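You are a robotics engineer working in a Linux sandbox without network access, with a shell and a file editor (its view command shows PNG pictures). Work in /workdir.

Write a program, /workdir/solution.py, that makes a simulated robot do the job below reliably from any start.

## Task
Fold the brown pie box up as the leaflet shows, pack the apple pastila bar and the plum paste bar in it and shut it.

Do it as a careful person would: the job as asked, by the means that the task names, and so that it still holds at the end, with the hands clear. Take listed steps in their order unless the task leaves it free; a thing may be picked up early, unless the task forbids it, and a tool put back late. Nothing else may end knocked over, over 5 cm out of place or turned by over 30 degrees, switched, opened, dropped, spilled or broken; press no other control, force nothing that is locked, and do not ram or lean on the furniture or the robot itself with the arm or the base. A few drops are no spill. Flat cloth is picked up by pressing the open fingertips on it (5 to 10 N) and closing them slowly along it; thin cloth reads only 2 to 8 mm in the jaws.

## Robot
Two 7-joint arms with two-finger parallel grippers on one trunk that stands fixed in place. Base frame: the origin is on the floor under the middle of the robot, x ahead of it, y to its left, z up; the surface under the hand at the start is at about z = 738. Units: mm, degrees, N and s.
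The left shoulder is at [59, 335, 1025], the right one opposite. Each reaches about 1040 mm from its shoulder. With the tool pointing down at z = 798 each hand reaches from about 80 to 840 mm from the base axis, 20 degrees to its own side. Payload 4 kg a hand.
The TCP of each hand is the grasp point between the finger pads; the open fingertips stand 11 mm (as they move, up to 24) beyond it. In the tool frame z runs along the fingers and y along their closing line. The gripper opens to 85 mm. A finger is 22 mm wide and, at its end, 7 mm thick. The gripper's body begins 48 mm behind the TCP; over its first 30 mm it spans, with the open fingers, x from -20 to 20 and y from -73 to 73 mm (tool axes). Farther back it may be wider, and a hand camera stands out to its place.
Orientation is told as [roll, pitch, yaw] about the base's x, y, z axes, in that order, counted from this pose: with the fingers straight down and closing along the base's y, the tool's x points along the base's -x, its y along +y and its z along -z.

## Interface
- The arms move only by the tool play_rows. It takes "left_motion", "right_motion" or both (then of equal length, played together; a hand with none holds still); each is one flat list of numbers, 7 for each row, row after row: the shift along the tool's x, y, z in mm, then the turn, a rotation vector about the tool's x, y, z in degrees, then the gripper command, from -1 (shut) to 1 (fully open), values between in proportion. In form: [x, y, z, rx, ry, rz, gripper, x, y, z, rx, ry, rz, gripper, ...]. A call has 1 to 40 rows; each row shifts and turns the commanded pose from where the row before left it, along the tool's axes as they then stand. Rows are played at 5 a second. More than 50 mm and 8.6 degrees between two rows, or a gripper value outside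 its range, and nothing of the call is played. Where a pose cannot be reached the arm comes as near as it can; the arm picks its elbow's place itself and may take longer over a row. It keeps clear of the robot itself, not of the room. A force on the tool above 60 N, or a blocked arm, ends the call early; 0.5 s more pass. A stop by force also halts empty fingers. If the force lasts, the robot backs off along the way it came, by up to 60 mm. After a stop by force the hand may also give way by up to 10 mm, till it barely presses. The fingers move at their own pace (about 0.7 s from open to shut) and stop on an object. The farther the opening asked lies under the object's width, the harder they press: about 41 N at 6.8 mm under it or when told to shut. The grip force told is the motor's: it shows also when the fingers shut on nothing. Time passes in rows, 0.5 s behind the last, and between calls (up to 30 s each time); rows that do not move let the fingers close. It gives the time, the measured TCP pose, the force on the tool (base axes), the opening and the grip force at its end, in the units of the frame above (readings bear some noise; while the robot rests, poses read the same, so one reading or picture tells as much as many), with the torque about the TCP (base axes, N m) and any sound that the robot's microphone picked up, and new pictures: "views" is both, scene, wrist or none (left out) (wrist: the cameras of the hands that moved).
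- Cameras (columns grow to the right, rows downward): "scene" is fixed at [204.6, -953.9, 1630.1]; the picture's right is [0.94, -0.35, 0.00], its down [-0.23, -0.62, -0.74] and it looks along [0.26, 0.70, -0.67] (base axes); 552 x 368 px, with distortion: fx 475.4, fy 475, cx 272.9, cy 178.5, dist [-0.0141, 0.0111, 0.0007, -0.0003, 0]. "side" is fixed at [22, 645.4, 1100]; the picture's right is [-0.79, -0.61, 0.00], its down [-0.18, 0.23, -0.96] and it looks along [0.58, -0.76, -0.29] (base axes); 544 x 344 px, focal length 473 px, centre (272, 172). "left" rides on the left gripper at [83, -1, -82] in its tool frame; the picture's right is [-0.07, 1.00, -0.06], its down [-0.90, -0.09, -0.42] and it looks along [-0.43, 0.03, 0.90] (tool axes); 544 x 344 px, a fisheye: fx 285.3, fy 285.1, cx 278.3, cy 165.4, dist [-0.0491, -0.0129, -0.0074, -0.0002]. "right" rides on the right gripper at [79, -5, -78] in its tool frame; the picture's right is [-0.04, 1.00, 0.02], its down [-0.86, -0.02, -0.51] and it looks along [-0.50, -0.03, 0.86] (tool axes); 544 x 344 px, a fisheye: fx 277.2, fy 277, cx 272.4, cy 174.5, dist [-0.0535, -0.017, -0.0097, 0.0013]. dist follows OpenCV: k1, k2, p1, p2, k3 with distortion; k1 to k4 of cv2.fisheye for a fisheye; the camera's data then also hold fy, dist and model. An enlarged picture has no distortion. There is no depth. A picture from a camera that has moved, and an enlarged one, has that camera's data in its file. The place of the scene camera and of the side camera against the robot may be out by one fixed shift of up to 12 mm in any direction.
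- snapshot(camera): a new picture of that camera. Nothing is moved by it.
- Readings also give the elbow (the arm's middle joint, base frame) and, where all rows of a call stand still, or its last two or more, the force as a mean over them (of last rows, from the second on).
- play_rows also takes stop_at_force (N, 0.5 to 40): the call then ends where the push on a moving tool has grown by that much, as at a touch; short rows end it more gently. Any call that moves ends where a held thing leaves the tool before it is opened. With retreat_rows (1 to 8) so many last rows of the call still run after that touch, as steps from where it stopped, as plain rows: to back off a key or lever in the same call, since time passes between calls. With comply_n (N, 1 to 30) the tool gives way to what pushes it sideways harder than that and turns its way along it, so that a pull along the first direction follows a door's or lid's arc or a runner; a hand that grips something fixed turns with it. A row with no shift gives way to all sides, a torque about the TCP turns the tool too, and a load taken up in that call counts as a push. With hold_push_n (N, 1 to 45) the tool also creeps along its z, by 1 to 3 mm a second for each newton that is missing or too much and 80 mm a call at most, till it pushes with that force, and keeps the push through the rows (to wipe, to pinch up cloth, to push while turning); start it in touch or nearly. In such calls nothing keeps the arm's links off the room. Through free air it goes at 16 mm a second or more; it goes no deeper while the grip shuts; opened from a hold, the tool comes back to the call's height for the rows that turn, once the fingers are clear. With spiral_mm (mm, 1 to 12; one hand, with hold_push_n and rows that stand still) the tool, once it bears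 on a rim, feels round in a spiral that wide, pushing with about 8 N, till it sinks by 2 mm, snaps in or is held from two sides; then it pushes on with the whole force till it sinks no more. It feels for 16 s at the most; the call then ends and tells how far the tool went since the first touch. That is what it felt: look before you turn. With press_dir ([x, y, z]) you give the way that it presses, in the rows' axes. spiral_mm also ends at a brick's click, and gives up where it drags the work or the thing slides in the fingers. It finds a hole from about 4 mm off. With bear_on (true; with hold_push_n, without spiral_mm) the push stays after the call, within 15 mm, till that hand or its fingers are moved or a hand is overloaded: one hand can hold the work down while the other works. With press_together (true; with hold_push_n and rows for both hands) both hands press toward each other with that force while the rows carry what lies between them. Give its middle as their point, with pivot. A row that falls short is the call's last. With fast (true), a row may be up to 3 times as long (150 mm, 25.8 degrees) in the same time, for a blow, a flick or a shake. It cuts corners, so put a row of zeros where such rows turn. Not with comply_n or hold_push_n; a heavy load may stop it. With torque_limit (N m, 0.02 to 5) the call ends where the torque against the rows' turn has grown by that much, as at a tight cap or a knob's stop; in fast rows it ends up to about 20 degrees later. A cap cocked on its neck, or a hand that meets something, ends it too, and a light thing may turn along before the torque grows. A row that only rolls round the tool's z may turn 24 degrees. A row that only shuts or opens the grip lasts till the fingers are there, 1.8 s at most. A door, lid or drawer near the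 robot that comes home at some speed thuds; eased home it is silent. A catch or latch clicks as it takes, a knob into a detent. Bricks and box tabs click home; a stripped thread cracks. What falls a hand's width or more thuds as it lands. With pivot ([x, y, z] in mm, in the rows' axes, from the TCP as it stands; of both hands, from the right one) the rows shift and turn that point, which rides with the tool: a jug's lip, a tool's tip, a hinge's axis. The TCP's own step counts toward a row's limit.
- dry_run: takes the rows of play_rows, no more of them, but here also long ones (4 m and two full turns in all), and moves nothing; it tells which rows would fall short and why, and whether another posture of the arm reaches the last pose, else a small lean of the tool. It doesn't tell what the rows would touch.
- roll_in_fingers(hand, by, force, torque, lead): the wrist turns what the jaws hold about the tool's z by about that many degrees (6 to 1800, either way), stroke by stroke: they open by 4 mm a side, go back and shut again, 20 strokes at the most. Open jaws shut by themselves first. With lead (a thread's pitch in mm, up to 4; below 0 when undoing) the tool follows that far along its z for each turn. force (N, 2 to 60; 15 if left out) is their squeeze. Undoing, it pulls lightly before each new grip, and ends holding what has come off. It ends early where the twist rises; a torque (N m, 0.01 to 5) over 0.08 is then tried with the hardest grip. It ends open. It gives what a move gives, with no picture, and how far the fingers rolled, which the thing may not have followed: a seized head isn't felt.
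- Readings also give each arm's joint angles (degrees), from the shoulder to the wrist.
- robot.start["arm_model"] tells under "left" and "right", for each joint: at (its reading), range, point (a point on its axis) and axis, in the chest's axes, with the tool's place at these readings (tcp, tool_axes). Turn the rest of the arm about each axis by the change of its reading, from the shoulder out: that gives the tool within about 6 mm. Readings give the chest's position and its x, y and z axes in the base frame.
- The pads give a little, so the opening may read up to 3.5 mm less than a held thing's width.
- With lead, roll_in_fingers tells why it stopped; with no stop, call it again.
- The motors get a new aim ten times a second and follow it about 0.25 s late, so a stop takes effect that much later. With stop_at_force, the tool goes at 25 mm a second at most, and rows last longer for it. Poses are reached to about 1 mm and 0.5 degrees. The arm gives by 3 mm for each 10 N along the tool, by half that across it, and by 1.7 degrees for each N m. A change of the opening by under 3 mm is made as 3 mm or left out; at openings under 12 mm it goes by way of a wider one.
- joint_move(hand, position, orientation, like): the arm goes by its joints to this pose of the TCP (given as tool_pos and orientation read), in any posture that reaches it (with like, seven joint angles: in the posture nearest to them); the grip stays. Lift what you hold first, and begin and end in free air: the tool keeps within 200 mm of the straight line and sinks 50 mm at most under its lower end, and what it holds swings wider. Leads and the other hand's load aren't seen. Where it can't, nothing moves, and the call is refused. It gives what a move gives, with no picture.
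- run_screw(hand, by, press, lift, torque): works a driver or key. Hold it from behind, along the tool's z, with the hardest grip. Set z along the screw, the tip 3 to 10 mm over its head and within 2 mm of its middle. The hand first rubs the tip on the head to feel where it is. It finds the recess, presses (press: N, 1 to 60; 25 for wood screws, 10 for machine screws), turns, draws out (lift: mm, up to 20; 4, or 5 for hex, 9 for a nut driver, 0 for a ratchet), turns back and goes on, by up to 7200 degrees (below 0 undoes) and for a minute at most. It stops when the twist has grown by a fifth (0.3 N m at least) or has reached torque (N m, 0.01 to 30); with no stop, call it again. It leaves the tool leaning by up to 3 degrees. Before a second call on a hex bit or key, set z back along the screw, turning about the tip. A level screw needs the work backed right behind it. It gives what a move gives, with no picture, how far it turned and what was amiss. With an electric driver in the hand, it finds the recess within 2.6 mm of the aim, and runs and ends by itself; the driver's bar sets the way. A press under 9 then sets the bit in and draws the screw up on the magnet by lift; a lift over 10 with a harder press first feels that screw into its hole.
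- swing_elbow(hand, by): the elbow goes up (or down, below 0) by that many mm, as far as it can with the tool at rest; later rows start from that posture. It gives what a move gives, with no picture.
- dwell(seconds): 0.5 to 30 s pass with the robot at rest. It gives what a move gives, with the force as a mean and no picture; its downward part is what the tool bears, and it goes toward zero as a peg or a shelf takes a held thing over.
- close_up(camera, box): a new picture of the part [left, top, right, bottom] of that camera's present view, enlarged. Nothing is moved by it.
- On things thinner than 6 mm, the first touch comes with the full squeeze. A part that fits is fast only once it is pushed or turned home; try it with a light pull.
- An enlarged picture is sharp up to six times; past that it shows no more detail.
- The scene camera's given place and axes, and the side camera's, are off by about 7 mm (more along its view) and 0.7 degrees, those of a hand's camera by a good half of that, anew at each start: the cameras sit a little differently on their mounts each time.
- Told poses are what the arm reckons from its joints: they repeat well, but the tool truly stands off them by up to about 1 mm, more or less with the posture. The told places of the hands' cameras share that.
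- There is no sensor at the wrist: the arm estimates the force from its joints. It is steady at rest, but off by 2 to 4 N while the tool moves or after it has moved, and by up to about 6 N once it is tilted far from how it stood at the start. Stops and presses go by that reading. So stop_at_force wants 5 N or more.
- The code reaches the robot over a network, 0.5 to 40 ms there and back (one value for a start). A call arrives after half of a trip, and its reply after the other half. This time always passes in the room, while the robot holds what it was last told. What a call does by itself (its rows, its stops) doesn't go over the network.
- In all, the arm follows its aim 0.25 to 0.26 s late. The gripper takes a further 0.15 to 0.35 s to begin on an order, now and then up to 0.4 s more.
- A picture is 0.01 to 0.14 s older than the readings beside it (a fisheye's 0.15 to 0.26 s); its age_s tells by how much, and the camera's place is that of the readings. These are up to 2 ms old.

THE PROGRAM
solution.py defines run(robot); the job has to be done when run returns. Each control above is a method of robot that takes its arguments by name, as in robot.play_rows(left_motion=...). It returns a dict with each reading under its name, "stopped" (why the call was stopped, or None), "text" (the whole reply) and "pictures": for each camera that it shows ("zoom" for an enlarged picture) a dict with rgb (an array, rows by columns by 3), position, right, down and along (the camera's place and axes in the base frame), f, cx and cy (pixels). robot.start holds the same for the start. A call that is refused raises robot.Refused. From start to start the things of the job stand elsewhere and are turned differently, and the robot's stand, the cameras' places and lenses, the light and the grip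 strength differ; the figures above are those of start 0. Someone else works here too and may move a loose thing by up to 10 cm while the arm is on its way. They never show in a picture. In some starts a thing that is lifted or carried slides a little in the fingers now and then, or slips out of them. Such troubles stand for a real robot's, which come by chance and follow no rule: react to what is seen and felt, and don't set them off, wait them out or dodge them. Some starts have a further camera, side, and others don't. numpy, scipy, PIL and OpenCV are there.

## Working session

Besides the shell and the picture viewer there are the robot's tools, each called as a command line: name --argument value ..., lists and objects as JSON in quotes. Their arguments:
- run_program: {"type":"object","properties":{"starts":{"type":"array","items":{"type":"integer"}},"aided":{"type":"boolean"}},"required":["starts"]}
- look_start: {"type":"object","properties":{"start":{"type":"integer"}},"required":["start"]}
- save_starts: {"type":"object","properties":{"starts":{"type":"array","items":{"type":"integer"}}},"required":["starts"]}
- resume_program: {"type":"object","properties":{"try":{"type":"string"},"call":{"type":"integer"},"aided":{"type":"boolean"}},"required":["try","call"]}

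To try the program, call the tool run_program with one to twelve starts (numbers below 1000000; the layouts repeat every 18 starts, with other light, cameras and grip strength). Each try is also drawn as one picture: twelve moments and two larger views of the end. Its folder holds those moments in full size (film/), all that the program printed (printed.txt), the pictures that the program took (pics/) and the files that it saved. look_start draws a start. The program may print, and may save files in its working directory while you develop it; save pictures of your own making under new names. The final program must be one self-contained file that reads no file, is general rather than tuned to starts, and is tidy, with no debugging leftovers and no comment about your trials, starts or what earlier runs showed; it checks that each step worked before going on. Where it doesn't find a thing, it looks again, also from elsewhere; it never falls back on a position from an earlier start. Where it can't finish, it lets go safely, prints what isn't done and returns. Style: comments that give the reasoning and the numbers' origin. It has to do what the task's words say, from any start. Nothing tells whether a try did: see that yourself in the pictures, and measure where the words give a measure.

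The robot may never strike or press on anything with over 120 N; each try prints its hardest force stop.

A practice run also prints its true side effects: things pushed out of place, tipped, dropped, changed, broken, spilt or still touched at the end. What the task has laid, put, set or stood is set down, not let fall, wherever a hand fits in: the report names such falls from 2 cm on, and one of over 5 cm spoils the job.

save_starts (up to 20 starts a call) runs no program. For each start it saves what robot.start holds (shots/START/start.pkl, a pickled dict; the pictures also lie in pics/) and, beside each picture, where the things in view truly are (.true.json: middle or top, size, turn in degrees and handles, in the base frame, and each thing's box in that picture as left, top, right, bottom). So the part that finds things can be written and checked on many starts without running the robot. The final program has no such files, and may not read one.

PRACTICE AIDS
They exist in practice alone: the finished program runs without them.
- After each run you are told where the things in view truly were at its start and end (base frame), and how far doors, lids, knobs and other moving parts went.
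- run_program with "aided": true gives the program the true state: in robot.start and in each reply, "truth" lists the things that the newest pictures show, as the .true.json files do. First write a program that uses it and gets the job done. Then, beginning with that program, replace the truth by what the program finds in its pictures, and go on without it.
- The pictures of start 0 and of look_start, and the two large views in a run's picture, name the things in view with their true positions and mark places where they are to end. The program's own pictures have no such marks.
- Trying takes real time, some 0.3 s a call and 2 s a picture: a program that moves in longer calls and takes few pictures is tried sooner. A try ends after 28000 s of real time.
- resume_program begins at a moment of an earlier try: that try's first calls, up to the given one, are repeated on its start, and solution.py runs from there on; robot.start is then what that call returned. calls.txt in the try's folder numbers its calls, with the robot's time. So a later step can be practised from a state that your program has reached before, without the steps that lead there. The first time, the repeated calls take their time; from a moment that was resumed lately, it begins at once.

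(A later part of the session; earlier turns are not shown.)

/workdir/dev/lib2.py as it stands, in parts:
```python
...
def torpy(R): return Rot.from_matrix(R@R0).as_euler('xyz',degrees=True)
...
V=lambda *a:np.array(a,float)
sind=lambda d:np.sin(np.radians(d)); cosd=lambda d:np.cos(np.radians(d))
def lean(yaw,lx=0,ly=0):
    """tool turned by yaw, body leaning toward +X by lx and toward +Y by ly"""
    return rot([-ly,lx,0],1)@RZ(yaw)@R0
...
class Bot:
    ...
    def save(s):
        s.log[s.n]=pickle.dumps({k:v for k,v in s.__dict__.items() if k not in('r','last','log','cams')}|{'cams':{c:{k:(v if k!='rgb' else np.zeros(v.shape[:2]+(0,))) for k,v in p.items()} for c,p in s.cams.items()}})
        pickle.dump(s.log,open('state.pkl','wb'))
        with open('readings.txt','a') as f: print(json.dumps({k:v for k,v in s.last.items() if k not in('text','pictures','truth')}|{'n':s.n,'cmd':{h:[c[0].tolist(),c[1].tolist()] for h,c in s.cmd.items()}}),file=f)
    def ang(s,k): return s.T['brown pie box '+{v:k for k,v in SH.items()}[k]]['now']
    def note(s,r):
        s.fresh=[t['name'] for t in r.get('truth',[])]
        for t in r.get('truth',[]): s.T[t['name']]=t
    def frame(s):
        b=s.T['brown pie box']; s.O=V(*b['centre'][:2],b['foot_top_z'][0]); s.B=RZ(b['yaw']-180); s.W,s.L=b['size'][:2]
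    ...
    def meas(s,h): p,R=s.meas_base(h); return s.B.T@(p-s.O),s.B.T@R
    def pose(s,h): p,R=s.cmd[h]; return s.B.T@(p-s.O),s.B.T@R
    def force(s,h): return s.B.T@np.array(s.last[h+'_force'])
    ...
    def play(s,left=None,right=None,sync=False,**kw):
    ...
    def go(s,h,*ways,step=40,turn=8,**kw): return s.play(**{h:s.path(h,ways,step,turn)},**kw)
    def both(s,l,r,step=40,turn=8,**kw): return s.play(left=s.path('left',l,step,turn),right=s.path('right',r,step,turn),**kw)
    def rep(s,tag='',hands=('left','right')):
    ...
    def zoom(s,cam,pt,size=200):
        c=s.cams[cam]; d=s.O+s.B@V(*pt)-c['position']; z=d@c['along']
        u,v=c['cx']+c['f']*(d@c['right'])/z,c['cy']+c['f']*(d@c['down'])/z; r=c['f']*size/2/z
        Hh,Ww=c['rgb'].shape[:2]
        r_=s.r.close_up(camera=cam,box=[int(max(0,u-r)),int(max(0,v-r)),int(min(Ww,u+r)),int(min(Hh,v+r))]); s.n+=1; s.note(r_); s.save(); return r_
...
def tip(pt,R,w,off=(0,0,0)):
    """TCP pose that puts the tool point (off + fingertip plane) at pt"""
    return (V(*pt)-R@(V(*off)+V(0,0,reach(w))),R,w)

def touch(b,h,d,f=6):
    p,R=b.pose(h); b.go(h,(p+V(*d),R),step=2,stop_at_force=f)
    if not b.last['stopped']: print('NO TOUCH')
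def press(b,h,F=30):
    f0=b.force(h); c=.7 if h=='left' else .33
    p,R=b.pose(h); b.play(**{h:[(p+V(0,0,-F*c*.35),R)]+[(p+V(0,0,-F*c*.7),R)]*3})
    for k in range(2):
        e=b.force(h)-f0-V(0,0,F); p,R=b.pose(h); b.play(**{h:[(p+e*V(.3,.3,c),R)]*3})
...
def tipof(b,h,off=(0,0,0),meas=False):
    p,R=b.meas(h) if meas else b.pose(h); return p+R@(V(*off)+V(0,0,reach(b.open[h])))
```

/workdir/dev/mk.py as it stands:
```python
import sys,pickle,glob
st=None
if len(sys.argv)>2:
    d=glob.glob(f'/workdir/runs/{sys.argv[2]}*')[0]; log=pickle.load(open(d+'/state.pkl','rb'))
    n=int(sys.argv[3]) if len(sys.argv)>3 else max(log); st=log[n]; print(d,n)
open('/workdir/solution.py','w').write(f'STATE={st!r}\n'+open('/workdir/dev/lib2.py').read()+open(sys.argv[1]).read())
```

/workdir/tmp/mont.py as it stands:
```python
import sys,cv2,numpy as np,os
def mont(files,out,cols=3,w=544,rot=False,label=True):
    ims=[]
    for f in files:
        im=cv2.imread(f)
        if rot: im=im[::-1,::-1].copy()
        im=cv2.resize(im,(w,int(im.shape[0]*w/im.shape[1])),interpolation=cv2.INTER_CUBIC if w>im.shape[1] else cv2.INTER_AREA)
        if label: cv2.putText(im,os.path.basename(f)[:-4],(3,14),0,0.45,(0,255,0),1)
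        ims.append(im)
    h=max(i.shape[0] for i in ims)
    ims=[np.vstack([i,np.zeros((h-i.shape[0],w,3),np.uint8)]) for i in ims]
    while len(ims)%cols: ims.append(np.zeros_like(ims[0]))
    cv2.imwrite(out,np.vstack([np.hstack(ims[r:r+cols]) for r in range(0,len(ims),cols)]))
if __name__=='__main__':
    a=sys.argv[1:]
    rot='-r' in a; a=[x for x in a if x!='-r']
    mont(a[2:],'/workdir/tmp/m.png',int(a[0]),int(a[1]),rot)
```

View /workdir/runs/017_start16/film.png

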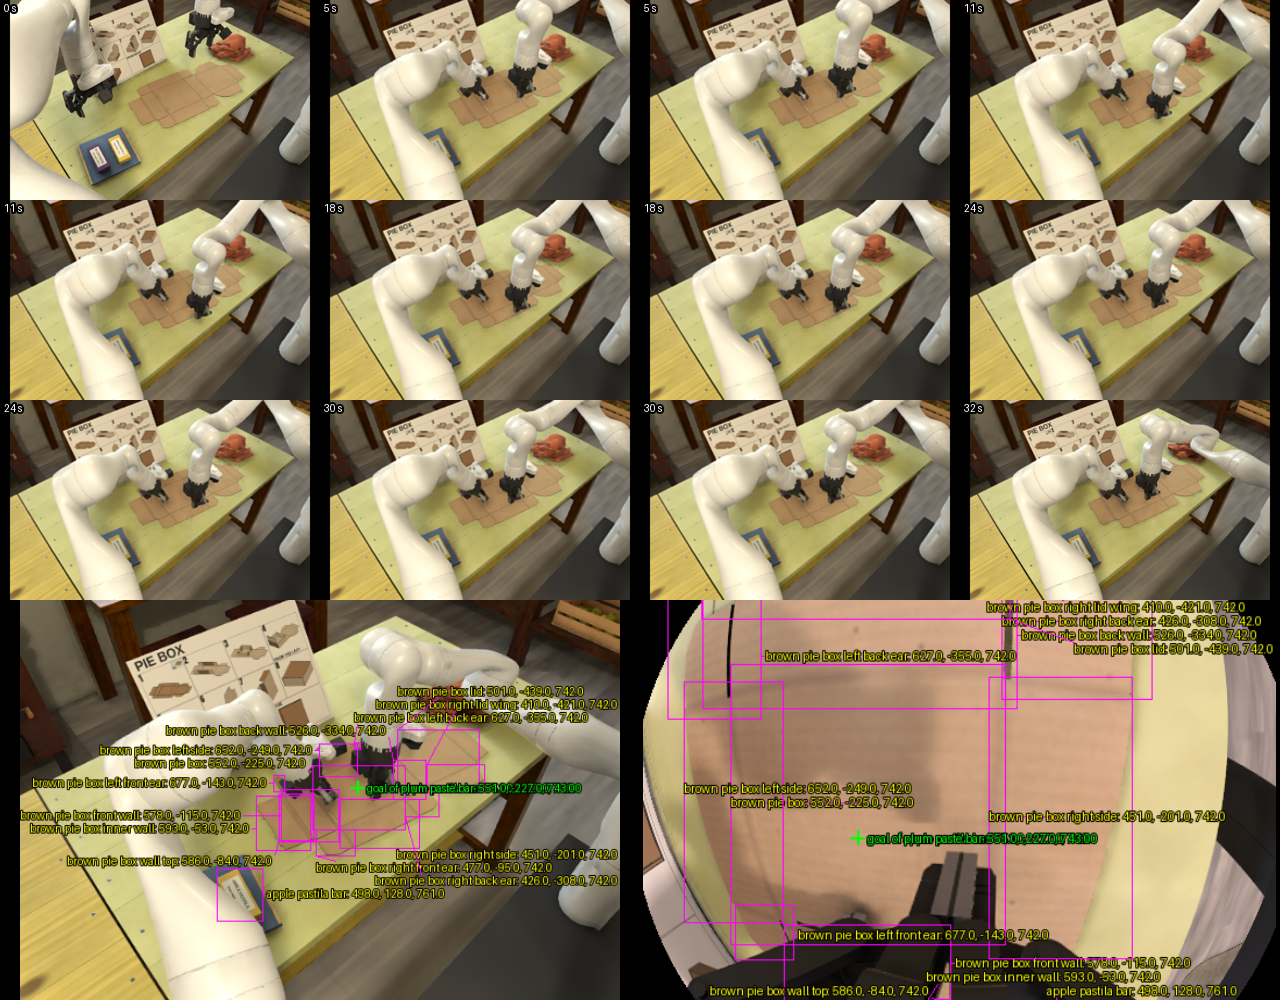

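```bash
cd /workdir && python3 -c "
import pickle,numpy as np
for i in range(18):
    s=pickle.load(open(f'shots/{i}/start.pkl','rb'))
    print(i,s['left_joint angles'],s['left_orientation'],s['left_tool_pos'],'|',s['right_joint angles'],s['right_orientation'],s['right_tool_pos'],list(s['pictures']))
s=pickle.load(open('shots/16/start.pkl','rb'))
print(s['arm_model']); print([k for k in s]); print(s['text'])
"; head -c 1500 runs/016_start16/solution.py; grep -n "lean\|yaw" runs/01[3-6]_start16/solution.py | head -30
```

```text
0 [-11.5, 18.3, -29.5, 82.9, 9.0, 81.2, 161.8] [0.0, 0.0, 0.0] [478.2, 258.1, 1068.7] | [-9.1, 34.4, -47.1, 84.0, 25.8, 72.7, 139.4] [0.0, -0.1, 0.0] [514.9, -173.6, 974.4] ['scene', 'right', 'left', 'side']
1 [-13.6, 24.5, 33.6, 76.3, -13.3, 83.2, -133.6] [0.0, 0.0, 0.0] [450.8, 599.6, 1058.0] | [37.0, 35.4, 64.3, 89.6, -32.6, 75.7, -148.7] [0.0, 0.0, 0.0] [526.5, -340.8, 974.2] ['scene', 'right', 'left', 'side']
2 [-0.7, 19.9, -37.9, 86.7, 12.4, 77.5, 141.8] [0.0, 0.0, -0.1] [437.2, 142.5, 1045.9] | [-34.1, 33.5, -62.0, 88.4, 30.1, 76.4, 148.8] [0.0, 0.0, 0.0] [502.8, -301.6, 998.4] ['scene', 'right', 'left', 'side']
3 [-30.0, 37.2, -77.1, 82.2, 36.2, 88.6, 134.9] [0.1, 0.0, 0.0] [489.3, 237.0, 1050.1] | [-35.1, 36.5, -77.3, 88.4, 35.9, 83.6, 136.3] [0.0, -0.2, -0.1] [478.5, -259.7, 1027.2] ['scene', 'right', 'left', 'side']
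4 [-16.1, 26.4, -43.4, 88.5, 18.7, 72.5, 150.0] [0.0, 0.0, 0.0] [491.4, 232.3, 1001.9] | [-27.9, 44.0, -64.3, 79.4, 39.3, 80.5, 143.9] [0.1, 0.0, -0.1] [558.4, -285.0, 974.4] ['scene', 'right', 'left', 'side']
5 [7.9, 39.1, 48.5, 74.0, -28.7, 79.2, -140.8] [0.1, 0.0, 0.0] [570.0, 490.9, 976.9] | [43.3, 17.2, -0.6, 79.0, 0.1, 83.7, 136.2] [0.1, 0.0, 0.1] [374.7, -26.4, 1083.5] ['scene', 'right', 'left', 'side']
6 [15.7, 35.2, -25.5, 59.8, 14.3, 87.7, 142.5] [-0.1, 0.0, -0.1] [538.2, 73.4, 1050.4] | [31.2, 36.3, 66.1, 90.1, -33.9, 76.0, -140.8] [0.0, 0.0, 0.0] [521.0, -394.4, 971.7] ['scene', 'right', 'left', 'side']
7 [3.5, 28.2, 41.8, 85.2, -19.2, 73.9, -139.7] [0.0, 0.0, -0.1] [497.1, 514.2, 994.8] | [31.4, 19.9, 66.2, 88.6, -18.3, 83.3, -144.4] [0.0, -0.1, 0.0] [449.7, -436.7, 1071.1] ['scene', 'right', 'left', 'side']
8 [-1.6, 26.6, 38.3, 81.9, -16.5, 77.2, -139.5] [0.0, 0.0, 0.0] [488.7, 536.2, 1018.3] | [24.2, 39.3, 63.6, 78.0, -34.9, 83.4, -142.2] [0.0, 0.0, 0.0] [560.8, -413.8, 997.0] ['scene', 'right', 'left', 'side']
9 [-3.5, 15.9, -36.1, 87.0, 9.5, 80.1, 146.9] [0.0, -0.1, -0.1] [427.7, 168.3, 1068.1] | [37.5, 34.7, 64.9, 87.6, -31.8, 78.0, -149.7] [0.0, -0.1, 0.2] [527.9, -338.2, 989.8] ['scene', 'right', 'left', 'side']
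10 [3.5, 21.1, -36.7, 80.4, 12.6, 82.6, 140.1] [0.1, 0.1, -0.1] [442.7, 122.5, 1069.5] | [31.5, 33.4, 56.7, 80.3, -27.8, 81.0, -154.8] [0.1, 0.0, 0.1] [549.0, -339.7, 1011.3] ['scene', 'right', 'left', 'side']
11 [-10.0, 18.1, -45.6, 88.5, 13.1, 78.8, 143.4] [0.0, -0.1, -0.1] [427.0, 169.4, 1057.6] | [-33.6, 36.4, -77.2, 86.2, 35.5, 85.5, 136.2] [0.1, -0.1, -0.1] [481.3, -253.2, 1036.8] ['scene', 'right', 'left', 'side']
12 [14.6, 22.1, -25.0, 77.3, 9.2, 82.5, 140.8] [0.0, 0.0, 0.0] [450.1, 94.3, 1066.4] | [-44.7, 34.0, -83.6, 88.8, 33.8, 87.4, 140.7] [0.0, -0.1, 0.0] [455.6, -296.2, 1057.4] ['scene', 'right', 'left', 'side']
13 [0.3, 31.4, -35.6, 76.6, 18.1, 77.7, 144.3] [0.0, 0.0, -0.1] [522.1, 150.2, 1011.3] | [-24.7, 31.3, -62.4, 83.5, 27.8, 81.7, 141.8] [0.0, 0.0, -0.1] [492.1, -230.5, 1035.8] ['scene', 'right', 'left', 'side']
14 [-7.6, 32.1, -45.3, 79.4, 22.6, 77.7, 142.0] [-0.1, 0.0, 0.0] [515.5, 170.8, 1010.1] | [-20.9, 36.2, -55.5, 81.6, 29.9, 77.7, 144.3] [0.0, 0.0, 0.0] [532.0, -240.3, 993.9] ['scene', 'right', 'left', 'side']
15 [14.8, 19.3, -20.1, 80.6, 6.6, 81.3, 145.1] [0.0, 0.1, -0.1] [444.4, 117.2, 1066.4] | [-43.9, 38.7, -86.5, 91.9, 38.7, 86.3, 135.3] [0.0, -0.1, -0.1] [458.4, -292.9, 1031.8] ['scene', 'right', 'left', 'side']
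16 [-0.9, 31.7, -37.1, 77.5, 19.0, 76.9, 143.6] [0.0, -0.1, 0.0] [521.3, 153.0, 1006.6] | [-33.7, 36.3, -74.8, 89.3, 35.3, 81.6, 136.5] [0.0, -0.1, 0.0] [479.9, -255.2, 1015.9] ['scene', 'right', 'left', 'side']
17 [29.2, 28.0, 48.2, 85.6, -21.2, 75.8, -159.2] [0.0, -0.1, 0.0] [527.2, 340.0, 1005.6] | [16.8, 21.6, -22.0, 74.6, 8.0, 85.3, 141.9] [0.0, 0.0, -0.1] [450.1, -93.1, 1082.4] ['scene', 'right', 'left', 'side']
{'left': {'at': [-0.89, 31.7, -37.1, 77.53, 19.0, 76.88, 143.65], 'range': [[-175.0, 175.0], [-126.0, 126.0], [-175.0, 175.0], [2.0, 145.0], [-175.0, 175.0], [-117.0, 117.0], [-175.0, 175.0]], 'point': [[60.0, 330.0, -128.4], [59.9, 335.4, 0.0], [170.3, 343.5, 179.0], [277.7, 340.0, 360.0], [438.1, 214.6, 315.1], [521.2, 153.4, 291.2], [521.3, 153.1, 123.7]], 'axis': [[0.0, 0.0, -1.0], [-0.0155, 0.9999, 0.0], [0.5253, 0.0081, 0.8509], [0.5009, 0.8054, -0.317], [0.7851, -0.577, -0.2254], [0.5922, 0.8058, 0.0003], [0.0015, -0.0007, -1.0]], 'slides': [False, False, False, False, False, False, False], 'tcp': [521.5, 153.0, -18.3], 'tool_axes': [[-1.0, -0.0007, -0.0015], [-0.0007, 1.0, -0.0007], [0.0015, -0.0007, -1.0]]}, 'right': {'at': [-33.72, 36.32, -74.8, 89.28, 35.3, 81.59, 136.46], 'range': [[-175.0, 175.0], [-126.0, 126.0], [-175.0, 175.0], [2.0, 145.0], [-175.0, 175.0], [-117.0, 117.0], [-175.0, 175.0]], 'point': [[60.0, -330.0, -128.4], [57.0, -334.5, 0.0], [157.1, -409.0, 169.5], [257.6, -474.0, 342.6], [403.9, -327.9, 316.0], [479.8, -255.6, 300.7], [479.9, -255.3, 133.2]], 'axis': [[0.0, 0.0, 1.0], [0.5552, 0.8317, 0.0], [-0.4927, 0.3289, -0.8057], [-0.5011, 0.6497, 0.5716], [-0.7176, -0.6812, 0.1452], [-0.6885, 0.7252, -0.0001], [-0.001, -0.0007, 1.0]], 'slides': [False, False, False, False, False, False, False], 'tcp': [480.0, -255.2, -8.8], 'tool_axes':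 [[-1.0, 0.0006, -0.001], [0.0006, 1.0, 0.0007], [0.001, 0.0007, -1.0]]}}
['stopped', 'text', 'clock', 'left_tool_pos', 'left_orientation', 'left_force', 'left_torque', 'left_gripper_width', 'left_grip_force', 'left_joint angles', 'left_elbow', 'right_tool_pos', 'right_orientation', 'right_force', 'right_torque', 'right_gripper_width', 'right_grip_force', 'right_joint angles', 'right_elbow', 'chest position', 'chest axes', 'pictures', 'arm_model']
clock: 0.0
left_tool_pos: [521.3, 153.0, 1006.6]
left_orientation: [0.0, -0.1, 0.0]
left_force: [0.0, 0.0, 0.0]
left_torque: [0.0, 0.0, 0.0]
left_gripper_width: 85.1
left_grip_force: 0.1
left_joint angles: [-0.9, 31.7, -37.1, 77.5, 19.0, 76.9, 143.6]
left_elbow: [277.9, 340.1, 1385.0]
right_tool_pos: [479.9, -255.2, 1015.9]
right_orientation: [0.0, -0.1, 0.0]
right_force: [0.0, 0.0, 0.0]
right_torque: [0.0, 0.0, 0.0]
right_gripper_width: 85.1
right_grip_force: 0.1
right_joint angles: [-33.7, 36.3, -74.8, 89.3, 35.3, 81.6, 136.5]
right_elbow: [258.0, -474.1, 1367.0]
chest position: [0.2, 0.0, 1024.7]
chest axes: [[1.0, 0.0002, 0.0], [-0.0002, 1.0, 0.0], [0.0, 0.0, 1.0]]
import numpy as np, cv2, pickle, json, time
from scipy.spatial.transform import Rotation as Rot
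R0=np.diag([-1.,1.,-1.])
def rpy(o): return Rot.from_euler('xyz',o,degrees=True).as_matrix()@R0
def torpy(R): return Rot.from_matrix(R@R0).as_euler('xyz',degrees=True)
def rot(ax,deg): return Rot.from_rotvec(np.radians(deg)*np.array(ax,float)).as_matrix()
RX=lambda d:rot([1,0,0],d); RY=lambda d:rot([0,1,0],d); RZ=lambda d:rot([0,0,1],d)
V=lambda *a:np.array(a,float)
sind=lambda d:np.sin(np.radians(d)); cosd=lambda d:np.cos(np.radians(d))
def lean(yaw,lx=0,ly=0):
    """tool turned by yaw, body leaning toward +X by lx and toward +Y by ly"""
    return rot([-ly,lx,0],1)@RZ(yaw)@R0
SH={'right side':'ns','left side':'fs','right front ear':'nfe','left front ear':'ffe','right back ear':'nbe','left back ear':'fbe','front wall':'fw','wall top':'wt','inner wall':'iw','back wall':'bw','lid':'lid','right lid wing':'nw','left lid wing':'fwg','lid flap':'flap'}
class Bot:
    def __init__(s,robot):
        s.r=robot; s.last=robot.start; s.T={}; s.n=0; s.cams=dict(robot.start.get('pictures',{}))
        s.open={h:min(85,s.last[h+'_gripper_width']) for h in('left','right')}
        for h in s.open:
            if s.open[h]<2: s.open[h]=0
        s.O=np.zeros(3); s.B=np.eye(3); s.note(s.last)
        s.cmd={h:s.meas_base(h) for h in('left','right')}
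    def note(s,r):
        s.fresh=[t['name'] for t in r.get('truth',[])]
        for t in r.get('truth',[]): s.T[t['name']]=t
    def frame(s):
     runs/013_start16/solution.py:10:def lean(yaw,lx=0,ly=0):
runs/013_start16/solution.py:11:    """tool turned by yaw, body leaning toward +X by lx and toward +Y by ly"""
runs/013_start16/solution.py:12:    return rot([-ly,lx,0],1)@RZ(yaw)@R0
runs/013_start16/solution.py:26:        b=s.T['brown pie box']; s.O=V(*b['centre'][:2],b['foot_top_z'][0]); s.B=RZ(b['yaw']-180); s.W,s.L=b['size'][:2]
runs/013_start16/solution.py:73:            b=s.T['brown pie box']; o+=f" box{np.round(s.B.T@(V(*b['centre'])-s.O)).astype(int).tolist()} y{b['yaw']:.0f} t{b['tilt']}"
runs/013_start16/solution.py:88:    RR=lean(90,-45,0); w=0; off=(0,-7,0); Y=20
runs/013_start16/solution.py:92:    def at(a,r=42): return tip((-W/2-r*cosd(a)-1.5*sind(a),Y,1.5+r*sind(a)-1.5*cosd(a)),lean(90,np.interp(a,[30,110],[-45,-15]),0),w,off)
runs/014_start16/solution.py:10:def lean(yaw,lx=0,ly=0):
runs/014_start16/solution.py:11:    """tool turned by yaw, body leaning toward +X by lx and toward +Y by ly"""
runs/014_start16/solution.py:12:    return rot([-ly,lx,0],1)@RZ(yaw)@R0
runs/014_start16/solution.py:26:        b=s.T['brown pie box']; s.O=V(*b['centre'][:2],b['foot_top_z'][0]); s.B=RZ(b['yaw']-180); s.W,s.L=b['size'][:2]
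runs/014_start16/solution.py:73:            b=s.T['brown pie box']; o+=f" box{np.round(s.B.T@(V(*b['centre'])-s.O)).astype(int).tolist()} y{b['yaw']:.0f} t{b['tilt']}"
runs/014_start16/solution.py:92:    def at(a,r=42): return tip((-W/2-r*cosd(a)-1.5*sind(a),Y,1.5+r*sind(a)-1.5*cosd(a)),lean(90,np.interp(a,[30,70,130],[-50,-50,-20]),0),w,off)
runs/014_start16/solution.py:104:    for yaw,w in [(180,0),(180,85),(180,40),(90,0)]:
runs/014_start16/solution.py:105:        R=RZ(az)@RY(-el)@RZ(yaw)@R0
runs/015_start16/solution.py:10:def lean(yaw,lx=0,ly=0):
runs/015_start16/solution.py:11:    """tool turned by yaw, body leaning toward +X by lx and toward +Y by ly"""
runs/015_start16/solution.py:12:    return rot([-ly,lx,0],1)@RZ(yaw)@R0
runs/015_start16/solution.py:26:        b=s.T['brown pie box']; s.O=V(*b['centre'][:2],b['foot_top_z'][0]); s.B=RZ(b['yaw']-180); s.W,s.L=b['size'][:2]
runs/015_start16/solution.py:73:            b=s.T['brown pie box']; o+=f" box{np.round(s.B.T@(V(*b['centre'])-s.O)).astype(int).tolist()} y{b['yaw']:.0f} t{b['tilt']}"
runs/015_start16/solution.py:92:    def at(a,r=42): return tip((-W/2-r*cosd(a)-1.5*sind(a),Y,1.5+r*sind(a)-1.5*cosd(a)),lean(90,np.interp(a,[30,70,130],[-38,-38,-20]),0),w,off)
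runs/015_start16/solution.py:104:    for yaw,w in [(180,0),(180,85),(180,40),(90,0)]:
runs/015_start16/solution.py:105:        R=RZ(az)@RY(-el)@RZ(yaw)@R0
runs/016_start16/solution.py:10:def lean(yaw,lx=0,ly=0):
runs/016_start16/solution.py:11:    """tool turned by yaw, body leaning toward +X by lx and toward +Y by ly"""
runs/016_start16/solution.py:12:    return rot([-ly,lx,0],1)@RZ(yaw)@R0
runs/016_start16/solution.py:26:        b=s.T['brown pie box']; s.O=V(*b['centre'][:2],b['foot_top_z'][0]); s.B=RZ(b['yaw']-180); s.W,s.L=b['size'][:2]
runs/016_start16/solution.py:73:            b=s.T['brown pie box']; o+=f" box{np.round(s.B.T@(V(*b['centre'])-s.O)).astype(int).tolist()} y{b['yaw']:.0f} t{b['tilt']}"
runs/016_start16/solution.py:89:    def at(a,r=42): return tip((-W/2-r*cosd(a)-1.5*sind(a),Y,1.5+r*sind(a)-1.5*cosd(a)),lean(90,np.interp(a,[30,70,130],[-38,-38,-20]),0),w,off)
runs/016_start16/solution.py:98:    for yaw,w in [(180,0),(180,85),(180,40),(270,0)]:
```

```bash
cd /workdir
cat >> dev/lib2.py <<'E'
def call(b,name,**kw):
    b.last=getattr(b.r,name)(**kw); b.n+=1; b.note(b.last); return b.last
def posture(b,h,way):
    p,R=b.O+b.B@way[0],b.B@way[1]; s=1 if h=='left' else -1
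    az=np.degrees(np.arctan2(p[1]-s*335,p[0]-59)); o=torpy(R)
    like=[-s*az,45,0,70,0,60,-s*((o[2]-az)%360-180)]
    call(b,'joint_move',hand=h,position=[float(x) for x in p],orientation=[float(x) for x in o],like=[float(x) for x in like])
    b.cmd[h]=(p,R); b.save(); print(h,b.last[h+'_joint angles'],np.round(b.meas(h)[0]-way[0],1))
def servo(b,h,d,F,f0,k=2.,n=2):
    d=V(*d)
    for i in range(n):
        e=F+(b.force(h)-f0)@d
        if abs(e)<1.5: break
        p,R=b.pose(h); b.play(**{h:[(p+d*e/k,R)]*3})
E
cat > dev/sA.py <<'E'
def side(b,s,H,Y=-22):
    W=b.W; R=lean(90,0,0); off=(0,7*s,0)
    def at(x,z): return tip((s*(W/2+x),Y,z),R,0,off)
    b.go('right',at(H+6,100),at(H+6,8)); b.play(right=[b.pose('right')]*2)
    touch(b,'right',(0,0,-14)); z0=tipof(b,'right')[2]; print('z0',z0)
    press(b,'left',35); b.rep('hold')
    b.go('right',at(H+3,z0+.3),step=3); f0=b.force('right')
    b.go('right',at(H-7,z0+.3),at(H-7,z0+.3),step=3); b.rep('in',['right'])
    servo(b,'right',(-s,0,0),10,f0); b.rep('in',['right'])
    r=s*tipof(b,'right',off)[0]-W/2; print('r',r)
    b.go('right',*[at(r*cosd(a),z0+.3+r*sind(a)) for a in np.arange(4,33,4)]); b.rep('up',['right'])
    b.go('right',at(H+6,z0+15),at(H+6,z0+2),step=6); b.rep('off',[])
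    a0=b.ang('ns' if s<0 else 'fs'); r=H-5
    b.go('right',at(r*cosd(a0),z0+2),step=4)
    b.go('right',*[at(r*cosd(a),z0+2+r*(sind(a)-sind(a0))) for a in np.arange(a0+5,62,5)]); b.rep('up',['right'])
    b.go('right',at(H+9,z0+20),at(H+9,z0+3),step=6); b.rep('off',[])
    b.go('right',at(H-2,z0+3),at(40,z0+20),at(22,z0+34),at(6,z0+38),step=6); b.rep('up',['right'])
    b.go('right',*[at(40*cosd(a)+1.5*sind(a),z0+1.5+40*sind(a)-1.5*cosd(a)) for a in np.arange(100,141,10)],step=6); b.rep('over',['right'])
    b.go('right',at(0,50),at(25,60),at(25,100),step=10); b.rep('off',[])
def ear(b,s,e,R):
    hx=s*(b.W/2+2); hy=e*(b.L/2-3.5); r=36; z=14
    def at(a,z=z): return tip((hx-s*r*sind(a),hy+e*r*cosd(a),z),R,0)
    b.go('right',at(-65,85),at(-65))
    b.go('right',*[at(a) for a in range(-50,61,15)]); b.rep('ear',['right'])
    b.go('right',*[at(a) for a in range(70,131,15)]); b.rep('ear',['right'])
    b.go('right',*[at(a) for a in (110,90,70,50)],at(50,85),step=12); b.rep('off',[])
def run(robot):
    b=Bot(robot); b.frame(); W,L,H=b.W,b.L,58
    RL=lean(180,0,30)
    posture(b,'left',tip((0,150,200),RL,0)); posture(b,'right',tip((-W/2-H-5,-22,200),lean(90),0))
    b.both([tip((0,50,120),RL,0)],[tip((-W/2-H-5,-22,120),lean(90),0)])
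    b.go('left',tip((0,50,18),RL,0)); b.play(left=[b.pose('left')]*2); touch(b,'left',(0,0,-20))
    side(b,-1,H); b.frame()
    b.go('right',tip((0,-60,110),lean(90),0))
    side(b,1,H); b.frame()
    ear(b,1,-1,lean(90)); ear(b,-1,-1,lean(90))
    b.zoom('side',(0,0,40),330)
E
python3 dev/mk.py dev/sA.py
```

```text
(no output)
```

run_program --starts '[16]' --aided true

```text
start 16: the program ran to its end; ended at 112 s after 50 calls; force stops 1, the hardest at 60 N; side effects: pie box is still touched; picture: runs/018_start16/film.png
truly, at the start (base frame, mm): brown pie box middle [550.0, -223.0, 742.0], turned 166.0 degrees; apple pastila bar middle [498.0, 128.0, 761.0], turned 167.0 degrees; brown pie box inside top [550.0, -225.0, 743.0], turned 166.0 degrees; plum paste bar middle [519.0, 204.0, 761.0], turned 170.0 degrees; sweets board middle [517.0, 166.0, 747.0], turned 75.0 degrees; brown pie box right side middle [450.0, -199.0, 742.0], turned to -0.0 degrees (shut 90.0, open 0.0); brown pie box right back ear middle [424.0, -306.0, 742.0], turned to 0.0 degrees (shut 90.0, open 0.0); brown pie box back wall middle [524.0, -333.0, 742.0], turned to -0.0 degrees (shut 90.0, open 0.0); brown pie box right front ear middle [476.0, -93.0, 742.0], turned to -0.0 degrees (shut 90.0, open 0.0); brown pie box left side middle [651.0, -248.0, 742.0], turned to -0.0 degrees (shut 90.0, open 0.0); brown pie box front wall middle [577.0, -114.0, 742.0], turned to -0.0 degrees (shut 90.0, open 0.0); brown pie box left back ear middle [625.0, -354.0, 742.0], turned to 0.0 degrees (shut 90.0, open 0.0); brown pie box right lid wing middle [408.0, -420.0, 742.0], turned to 0.0 degrees (shut 90.0, open 0.0); brown pie box lid middle [499.0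, -438.0, 742.0], turned to 0.0 degrees (shut 90.0, open 0.0); brown pie box wall top middle [584.0, -82.0, 742.0], turned to -0.0 degrees (shut 90.0, open 0.0); brown pie box inner wall middle [592.0, -51.0, 742.0], turned to 0.0 degrees (shut 90.0, open 0.0)
truly, at the end (base frame, mm): brown pie box middle [533.0, -219.0, 742.0], turned 153.0 degrees; apple pastila bar middle [498.0, 128.0, 761.0], turned 167.0 degrees; brown pie box inside top [532.0, -220.0, 743.0], turned 153.0 degrees; plum paste bar middle [519.0, 204.0, 761.0], turned 170.0 degrees; brown pie box front wall middle [584.0, -118.0, 742.0], turned to 0.3 degrees (shut 90.0, open 0.0); brown pie box wall top middle [599.0, -89.0, 742.0], turned to -0.0 degrees (shut 90.0, open 0.0); brown pie box left front ear middle [657.0, -159.0, 769.0], turned to -1.2 degrees (shut 90.0, open 0.0); brown pie box left side middle [607.0, -256.0, 770.0], turned to 72.4 degrees (shut 90.0, open 0.0); brown pie box back wall middle [482.0, -319.0, 742.0], turned to -0.0 degrees (shut 90.0, open 0.0); brown pie box inner wall middle [613.0, -61.0, 742.0], turned to -0.0 degrees (shut 90.0, open 0.0); brown pie box left back ear middle [557.0, -354.0, 770.0], turned to 1.4 degrees (shut 90.0, open 0.0); brown pie box right front ear middle [490.0, -75.0, 743.0], turned to 1.2 degrees (shut 90.0, open 0.0); brown pie box right side middle [441.0, -172.0, 742.0], turned to 0.1 degrees (shut 90.0, open 0.0); brown pie box right back ear middle [391.0, -270.0, 742.0], turned to 0.1 degrees (shut 90.0, open 0.0); brown pie box lid middle [433.0, -415.0, 742.0], turned to 0.0 degrees (shut 90.0, open 0.0); brown pie box right lid wing middle [350.0, -377.0, 742.0], turned to 0.1 degrees (shut 90.0, open 0.0)
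truly, parts that move: brown pie box right side turns from 90 (shut) to 0 (open) degrees: -0 at the start, -0 to 0.1 on the way, 0.1 at the end; brown pie box right back ear turns from 90 (shut) to 0 (open) degrees: 0 at the start, 0 to 0.1 on the way, 0.1 at the end; brown pie box back wall turns from 90 (shut) to 0 (open) degrees: -0 at the start, -7.8 to -0 on the way, -0 at the end; brown pie box right front ear turns from 90 (shut) to 0 (open) degrees: -0 at the start, -0 to 1.9 on the way, 1.2 at the end; brown pie box left side turns from 90 (shut) to 0 (open) degrees: -0 at the start, -0 to 134.7 on the way, 72.4 at the end; brown pie box front wall turns from 90 (shut) to 0 (open) degrees: -0 at the start, -0 to 2.1 on the way, 0.3 at the end; brown pie box left back ear turns from 90 (shut) to 0 (open) degrees: 0 at the start, -1 to 13 on the way, 1.4 at the end; brown pie box right lid wing turns from 90 (shut) to 0 (open) degrees: 0 at the start, 0 to 0.1 on the way, 0.1 at the end
left [17.7, 49.0, -13.1, 55.8, -20.8, 70.7, -5.7] [ 0.1  0.3 -0.4]
right [3.1, 15.1, -19.2, 106.2, 5.5, 59.7, -128.2] [-0.3  0.5 -0.2]
z0 -0.03631517095088199
12 hold | l e[7 -3 28] F[-5 1 32] g0 | r e[-0 0 0] F[1 -0 0] g0 |  box[2, -1, 2] y166 t0
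14 in | r e[-2 0 2] F[-3 2 5] g0 |  box[2, -1, 2] y166 t0
16 in | r e[-2 0 2] F[-6 1 6] g0 |  box[2, -1, 2] y166 t0
r 43.146355471005606
17 up | r e[-0 0 1] F[-1 0 -1] g0 |  box[2, -1, 2] y166 t0
18 off |  box[2, -1, 2] y166 t0
20 up | r e[-1 0 1] F[-1 0 -1] g0 |  box[2, -1, 2] y166 t0
21 off |  box[2, -1, 2] y166 t0
22 up | r e[-2 -0 -0] F[-2 1 -1] g0 |  box[2, -1, 2] y166 t0
23 over | r e[-1 0 0] F[-1 1 2] g0 |  box[2, -1, 2] y166 t0
24 off |  box[2, -1, 2] y166 t0
z0 -0.23635208501674043
31 hold | l e[6 -3 29] F[-6 4 37] g0 | r e[-1 0 0] F[-1 1 0] g0 |  box[2, -1, 2] y166 t0
33 in | r e[6 -0 3] F[11 3 -0] g0 | fs=3 box[2, -1, 2] y166 t0
33 in | r e[6 -0 3] F[11 3 -0] g0 |  box[2, -1, 2] y166 t0
r 50.99999999999997
34 up | r e[6 -1 2] F[9 1 -0] g0 | fs=31 box[1, -2, 2] y166 t0
35 off | fs=9 box[1, -2, 2] y166 t0
37 up | r e[6 -1 6] F[7 1 6] g0 | fs=64 box[1, -2, 2] y166 t0
38 off | fs=29 box[1, -2, 2] y166 t0
39 up | r e[2 -1 -2] F[4 1 -1] g0 | fs=91 box[1, -2, 2] y166 t0
40 over | r e[3 -1 2] F[4 0 2] g0 | fs=135 box[1, -2, 2] y166 t0
41 off | fs=68 ffe=-1 fbe=-1 box[1, -2, 2] y166 t0
43 ear | r e[11 -13 4] F[15 -13 5] g0 | fs=126 nfe=2 ffe=-2 fbe=13 fw=2 bw=-8 lid=6 box[-3, 1, 5] y163 t2
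   >> 44 ['stopped in row 5 (left hand): the force on the tool passed its limit at 60 N (the readings are from after the stop); the commanded pose is now the measured one']
44 ear | r e[0 0 0] F[1 0 2] g0 | fs=122 ffe=-0 fbe=1 fw=1 bw=0 lid=-0 box[-9, 2, 2] y160 t0
45 off | fs=72 box[-21, 3, 2] y153 t0
47 ear | r e[-2 0 -0] F[0 1 -1] g0 |  box[-21, 3, 2] y153 t0
48 ear | r e[-2 0 -0] F[1 -0 -1] g0 |  box[-21, 3, 2] y153 t0
49 off |  box[-21, 3, 2] y153 t0
```

```bash
cd /workdir && cat > dev/sB.py <<'E'
def run(robot):
    b=Bot(robot); b.frame(); W,L,H=b.W,b.L,58
    s=-1;Y=-22
    for yaw,lx,ly,off in [(90,0,0,(0,-7,0)),(90,-6,0,(0,-7,0)),(90,8,0,(0,-7,0)),(90,0,-15,(0,-7,0)),(180,0,0,(11,0,0))]:
        R=lean(yaw,lx,ly); b.frame()
        def at(x,z): return tip((s*(W/2+x),Y,z),R,0,off)
        b.go('right',at(H+8,20),at(H+8,7),step=6); b.play(right=[b.pose('right')]*2)
        b.go('right',at(H+8,-3),at(H+8,-3),step=3); z0=tipof(b,'right',off,True)[2]; print('POSE',yaw,lx,ly,'z0 %.1f'%z0,b.force('right').round())
        for dz,dp in [(0,7),(-1.5,4),(-1.5,7),(-1.5,11),(-3,7)]:
            b.go('right',at(H+4,z0+dz),at(H-dp,z0+dz),at(H-dp,z0+dz),step=3); m=tipof(b,'right',off,True); f=b.force('right')
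            b.go('right',at(H-dp,z0+10),at(H-dp,z0+10),step=4); m2=tipof(b,'right',off,True); f2=b.force('right')
            print(dz,dp,'| r %.1f z %.1f F'%(-m[0]-W/2,m[2]-z0),f.round(),'| r %.1f z %.1f F'%(-m2[0]-W/2,m2[2]-z0),f2.round(),'ang',b.ang('ns'))
            b.go('right',at(H+6,z0+8),at(H+6,z0+dz),step=6)
E
python3 dev/mk.py dev/sB.py 018 12
```

```text
/workdir/runs/018_start16 12
```

resume_program --try "018_start16" --call 12 --aided true

```text
start 16: the program ran to its end; ended at 175 s after 90 calls; force stops 0; side effects: pie box is still touched; picture: runs/019_start16/film.png
truly, at the start (base frame, mm): brown pie box middle [550.0, -223.0, 742.0], turned 166.0 degrees; apple pastila bar middle [498.0, 128.0, 761.0], turned 167.0 degrees; brown pie box inside top [550.0, -225.0, 743.0], turned 166.0 degrees; plum paste bar middle [519.0, 204.0, 761.0], turned 170.0 degrees; sweets board middle [517.0, 166.0, 747.0], turned 75.0 degrees; brown pie box right side middle [450.0, -199.0, 742.0], turned to -0.0 degrees (shut 90.0, open 0.0); brown pie box right back ear middle [424.0, -306.0, 742.0], turned to 0.0 degrees (shut 90.0, open 0.0); brown pie box back wall middle [524.0, -333.0, 742.0], turned to -0.0 degrees (shut 90.0, open 0.0); brown pie box right front ear middle [476.0, -93.0, 742.0], turned to -0.0 degrees (shut 90.0, open 0.0); brown pie box left side middle [651.0, -248.0, 742.0], turned to -0.0 degrees (shut 90.0, open 0.0); brown pie box front wall middle [577.0, -114.0, 742.0], turned to -0.0 degrees (shut 90.0, open 0.0); brown pie box left back ear middle [625.0, -354.0, 742.0], turned to 0.0 degrees (shut 90.0, open 0.0); brown pie box right lid wing middle [408.0, -420.0, 742.0], turned to 0.0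 degrees (shut 90.0, open 0.0); brown pie box lid middle [499.0, -438.0, 742.0], turned to 0.0 degrees (shut 90.0, open 0.0); brown pie box wall top middle [584.0, -82.0, 742.0], turned to -0.0 degrees (shut 90.0, open 0.0); brown pie box inner wall middle [592.0, -51.0, 742.0], turned to 0.0 degrees (shut 90.0, open 0.0)
truly, at the end (base frame, mm): brown pie box middle [560.0, -226.0, 742.0], turned 170.0 degrees; apple pastila bar middle [498.0, 128.0, 761.0], turned 167.0 degrees; brown pie box inside top [559.0, -228.0, 743.0], turned 170.0 degrees; plum paste bar middle [519.0, 204.0, 761.0], turned 170.0 degrees; brown pie box front wall middle [580.0, -115.0, 742.0], turned to 0.0 degrees (shut 90.0, open 0.0); brown pie box right side middle [458.0, -208.0, 742.0], turned to 0.6 degrees (shut 90.0, open 0.0); brown pie box wall top middle [586.0, -84.0, 742.0], turned to -0.0 degrees (shut 90.0, open 0.0); brown pie box right back ear middle [439.0, -316.0, 742.0], turned to 0.0 degrees (shut 90.0, open 0.0); brown pie box right front ear middle [478.0, -101.0, 742.0], turned to 0.0 degrees (shut 90.0, open 0.0); brown pie box left front ear middle [681.0, -138.0, 742.0], turned to 0.0 degrees (shut 90.0, open 0.0); brown pie box inner wall middle [591.0, -52.0, 742.0], turned to -0.0 degrees (shut 90.0, open 0.0); brown pie box left side middle [661.0, -245.0, 742.0], turned to 0.0 degrees (shut 90.0, open 0.0); brown pie box back wall middle [540.0, -337.0, 742.0], turned to 0.0 degrees (shut 90.0, open 0.0); brown pie box left back ear middle [642.0, -353.0, 742.0], turned to 0.0 degrees (shut 90.0, open 0.0); brown pie box right lid wing middle [429.0, -430.0, 742.0], turned to 0.0 degrees (shut 90.0, open 0.0); brown pie box lid middle [520.0, -443.0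, 742.0], turned to -0.0 degrees (shut 90.0, open 0.0)
truly, parts that move: brown pie box right side turns from 90 (shut) to 0 (open) degrees: -0 at the start, -0 to 8.3 on the way, 0.6 at the end; brown pie box right back ear turns from 90 (shut) to 0 (open) degrees: 0 at the start, 0 to 0 on the way, 0 at the end; brown pie box back wall turns from 90 (shut) to 0 (open) degrees: -0 at the start, -0 to -0 on the way, 0 at the end; brown pie box right front ear turns from 90 (shut) to 0 (open) degrees: -0 at the start, -0 to -0 on the way, 0 at the end; brown pie box left side turns from 90 (shut) to 0 (open) degrees: -0 at the start, -0 to -0 on the way, 0 at the end; brown pie box front wall turns from 90 (shut) to 0 (open) degrees: -0 at the start, -0 to -0 on the way, 0 at the end; brown pie box left back ear turns from 90 (shut) to 0 (open) degrees: 0 at the start, 0 to 0 on the way, 0 at the end; brown pie box right lid wing turns from 90 (shut) to 0 (open) degrees: 0 at the start, 0 to 0 on the way, 0 at the end
POSE 90 0 0 z0 -0.0 [-0.  1.  7.]
0 7 | r 52.9 z 2.6 F [-4. -1.  5.] | r 51.2 z 9.6 F [-0.  1. -1.] ang -0.0
-1.5 4 | r 56.9 z -0.1 F [-4.  2.  5.] | r 54.0 z 9.5 F [ 0.  2. -1.] ang 0.6
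-1.5 7 | r 56.4 z -0.1 F [-9.  1.  8.] | r 55.1 z 7.5 F [-6.  2. -3.] ang 8.3
-1.5 11 | r 55.5 z -0.3 F [-14.   2.   9.] | r 52.7 z 7.7 F [-8. -0. -2.] ang 7.9
-3 7 | r 54.0 z 0.1 F [-6. -0.  7.] | r 50.4 z 9.6 F [ 0.  1. -2.] ang 0.6
POSE 90 -6 0 z0 1.0 [-3. -1. 12.]
0 7 | r 55.5 z -0.1 F [-7.  1.  3.] | r 54.9 z 7.4 F [-6.  3. -3.] ang 8.0
-1.5 4 | r 55.1 z -0.0 F [-4.  3.  4.] | r 54.1 z 8.9 F [-0.  2. -2.] ang -0.0
-1.5 7 | r 53.8 z 0.3 F [-7.  0. 10.] | r 51.1 z 8.9 F [-1.  1. -1.] ang 0.0
-1.5 11 | r 50.3 z 2.0 F [-7. -0. 10.] | r 47.4 z 9.4 F [-0.  1. -2.] ang -0.0
-3 7 | r 54.2 z -0.1 F [-6.  1.  8.] | r 52.3 z 9.0 F [-0.  2. -0.] ang -0.0
POSE 90 8 0 z0 -0.6 [-1. -0. 11.]
0 7 | r 57.1 z -0.0 F [-9.  3.  4.] | r 56.6 z 7.5 F [-7.  2. -2.] ang 7.3
-1.5 4 | r 58.1 z 0.1 F [-6. -0.  8.] | r 55.4 z 9.2 F [-1.  0. -1.] ang 0.5
-1.5 7 | r 57.1 z -0.2 F [-8.  1. 10.] | r 56.2 z 7.2 F [-6.  4. -4.] ang 7.7
-1.5 11 | r 56.9 z -0.1 F [-15.   2.  10.] | r 54.7 z 7.1 F [-7.  1. -1.] ang 7.0
-3 7 | r 56.1 z -0.0 F [-7. -0. 12.] | r 51.8 z 9.7 F [-1.  1. -1.] ang 0.2
POSE 90 0 -15 z0 2.6 [-3. -1. 18.]
0 7 | r 56.7 z 0.3 F [-9. -1.  5.] | r 55.7 z 6.8 F [-7.  0. -2.] ang 6.9
-1.5 4 | r 57.9 z 0.3 F [-7. -1.  9.] | r 54.4 z 9.5 F [ 0.  1. -3.] ang 0.6
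-1.5 7 | r 56.9 z 0.3 F [-9.  0. 11.] | r 55.9 z 7.7 F [-4.  2. -2.] ang 7.4
-1.5 11 | r 56.3 z 0.1 F [-15.   2.  12.] | r 54.8 z 7.0 F [-9. -1. -2.] ang 7.1
-3 7 | r 56.7 z 0.2 F [-8. -0. 12.] | r 55.1 z 7.5 F [-4.  1. -3.] ang 7.3
POSE 180 0 0 z0 0.1 [-2. -1. 12.]
0 7 | r 58.3 z -0.4 F [-13.  -1.   8.] | r 57.0 z 6.5 F [-9. -0. -1.] ang 6.8
-1.5 4 | r 57.5 z -0.1 F [-7.  2.  6.] | r 54.0 z 8.6 F [-0.  0. -2.] ang 0.5
-1.5 7 | r 57.3 z -0.1 F [-11.  -1.   8.] | r 56.5 z 7.2 F [-7.  2. -1.] ang 7.8
-1.5 11 | r 57.0 z -0.3 F [-17.   1.  14.] | r 54.1 z 5.6 F [-10.  -0.  -3.] ang 6.5
-3 7 | r 54.6 z -0.1 F [-8. -1. 12.] | r 51.0 z 8.7 F [ 0.  1. -1.] ang 0.6
```

```bash
cd /workdir
ls -t tmp | head -30; ls runs/002_start6/pics runs/004_start6/pics | head -60
```

```text
m.png
s17.png
s16.png
s15.png
s14.png
s13.png
s12.png
s11.png
s10.png
s9.png
s8.png
s7.png
s6.png
s5.png
s4.png
s3.png
s2.png
s1.png
s0.png
mont.py
truth.py
m_side1.png
m_side0.png
m_left1.png
m_left0.png
m_right1.png
m_right0.png
m_scene1.png
m_scene0.png
runs/002_start6/pics:
000_left.json
000_left.png
000_right.json
000_right.png
000_scene.json
000_scene.png
000_side.json
000_side.png
001_right.json
001_right.png
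001_scene.json
001_scene.png
002_zoom.json
002_zoom.png
003_zoom.json
003_zoom.png
004_zoom.json
004_zoom.png
005_zoom.json
005_zoom.png
006_zoom.json
006_zoom.png
007_zoom.json
007_zoom.png
008_zoom.json
008_zoom.png
009_zoom.json
009_zoom.png
010_zoom.json
010_zoom.png
011_zoom.json
011_zoom.png
012_right.json
012_right.png
012_scene.json
012_scene.png
013_right.json
013_right.png
013_scene.json
013_scene.png
014_zoom.json
014_zoom.png

runs/004_start6/pics:
000_left.json
000_left.png
000_right.json
000_right.png
000_scene.json
000_scene.png
000_side.json
000_side.png
001_right.json
001_right.png
001_scene.json
001_scene.png
002_zoom.json
002_zoom.png
003_right.json
```

```bash
cd /workdir && python3 tmp/mont.py 4 400 runs/002_start6/pics/001_right.png runs/002_start6/pics/0{02,03,04,05,06,07,08,09,10,11,14}_zoom.png; cat runs/002_start6/pics/001_right.json; cat runs/002_start6/pics/003_zoom.json
```

```text
{"position": [329.0, -248.2, 1037.5], "right": [0.1751, 0.983, -0.0554], "down": [0.662, -0.076, 0.7456], "along": [0.7287, -0.1673, -0.664], "f": 284.9, "cx": 270.3, "cy": 173.0, "fy": 284.7, "dist": [-0.0349, -0.0204, -0.0056, 0.0014], "model": "fisheye", "age_s": 0.19}{"position": [329.2, -248.2, 1037.5], "right": [0.1744, 0.9831, -0.0556], "down": [0.6627, -0.0755, 0.745], "along": [0.7282, -0.1668, -0.6646], "f": 850.8, "cx": 665.9, "cy": 597.3, "age_s": 0.18}
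```

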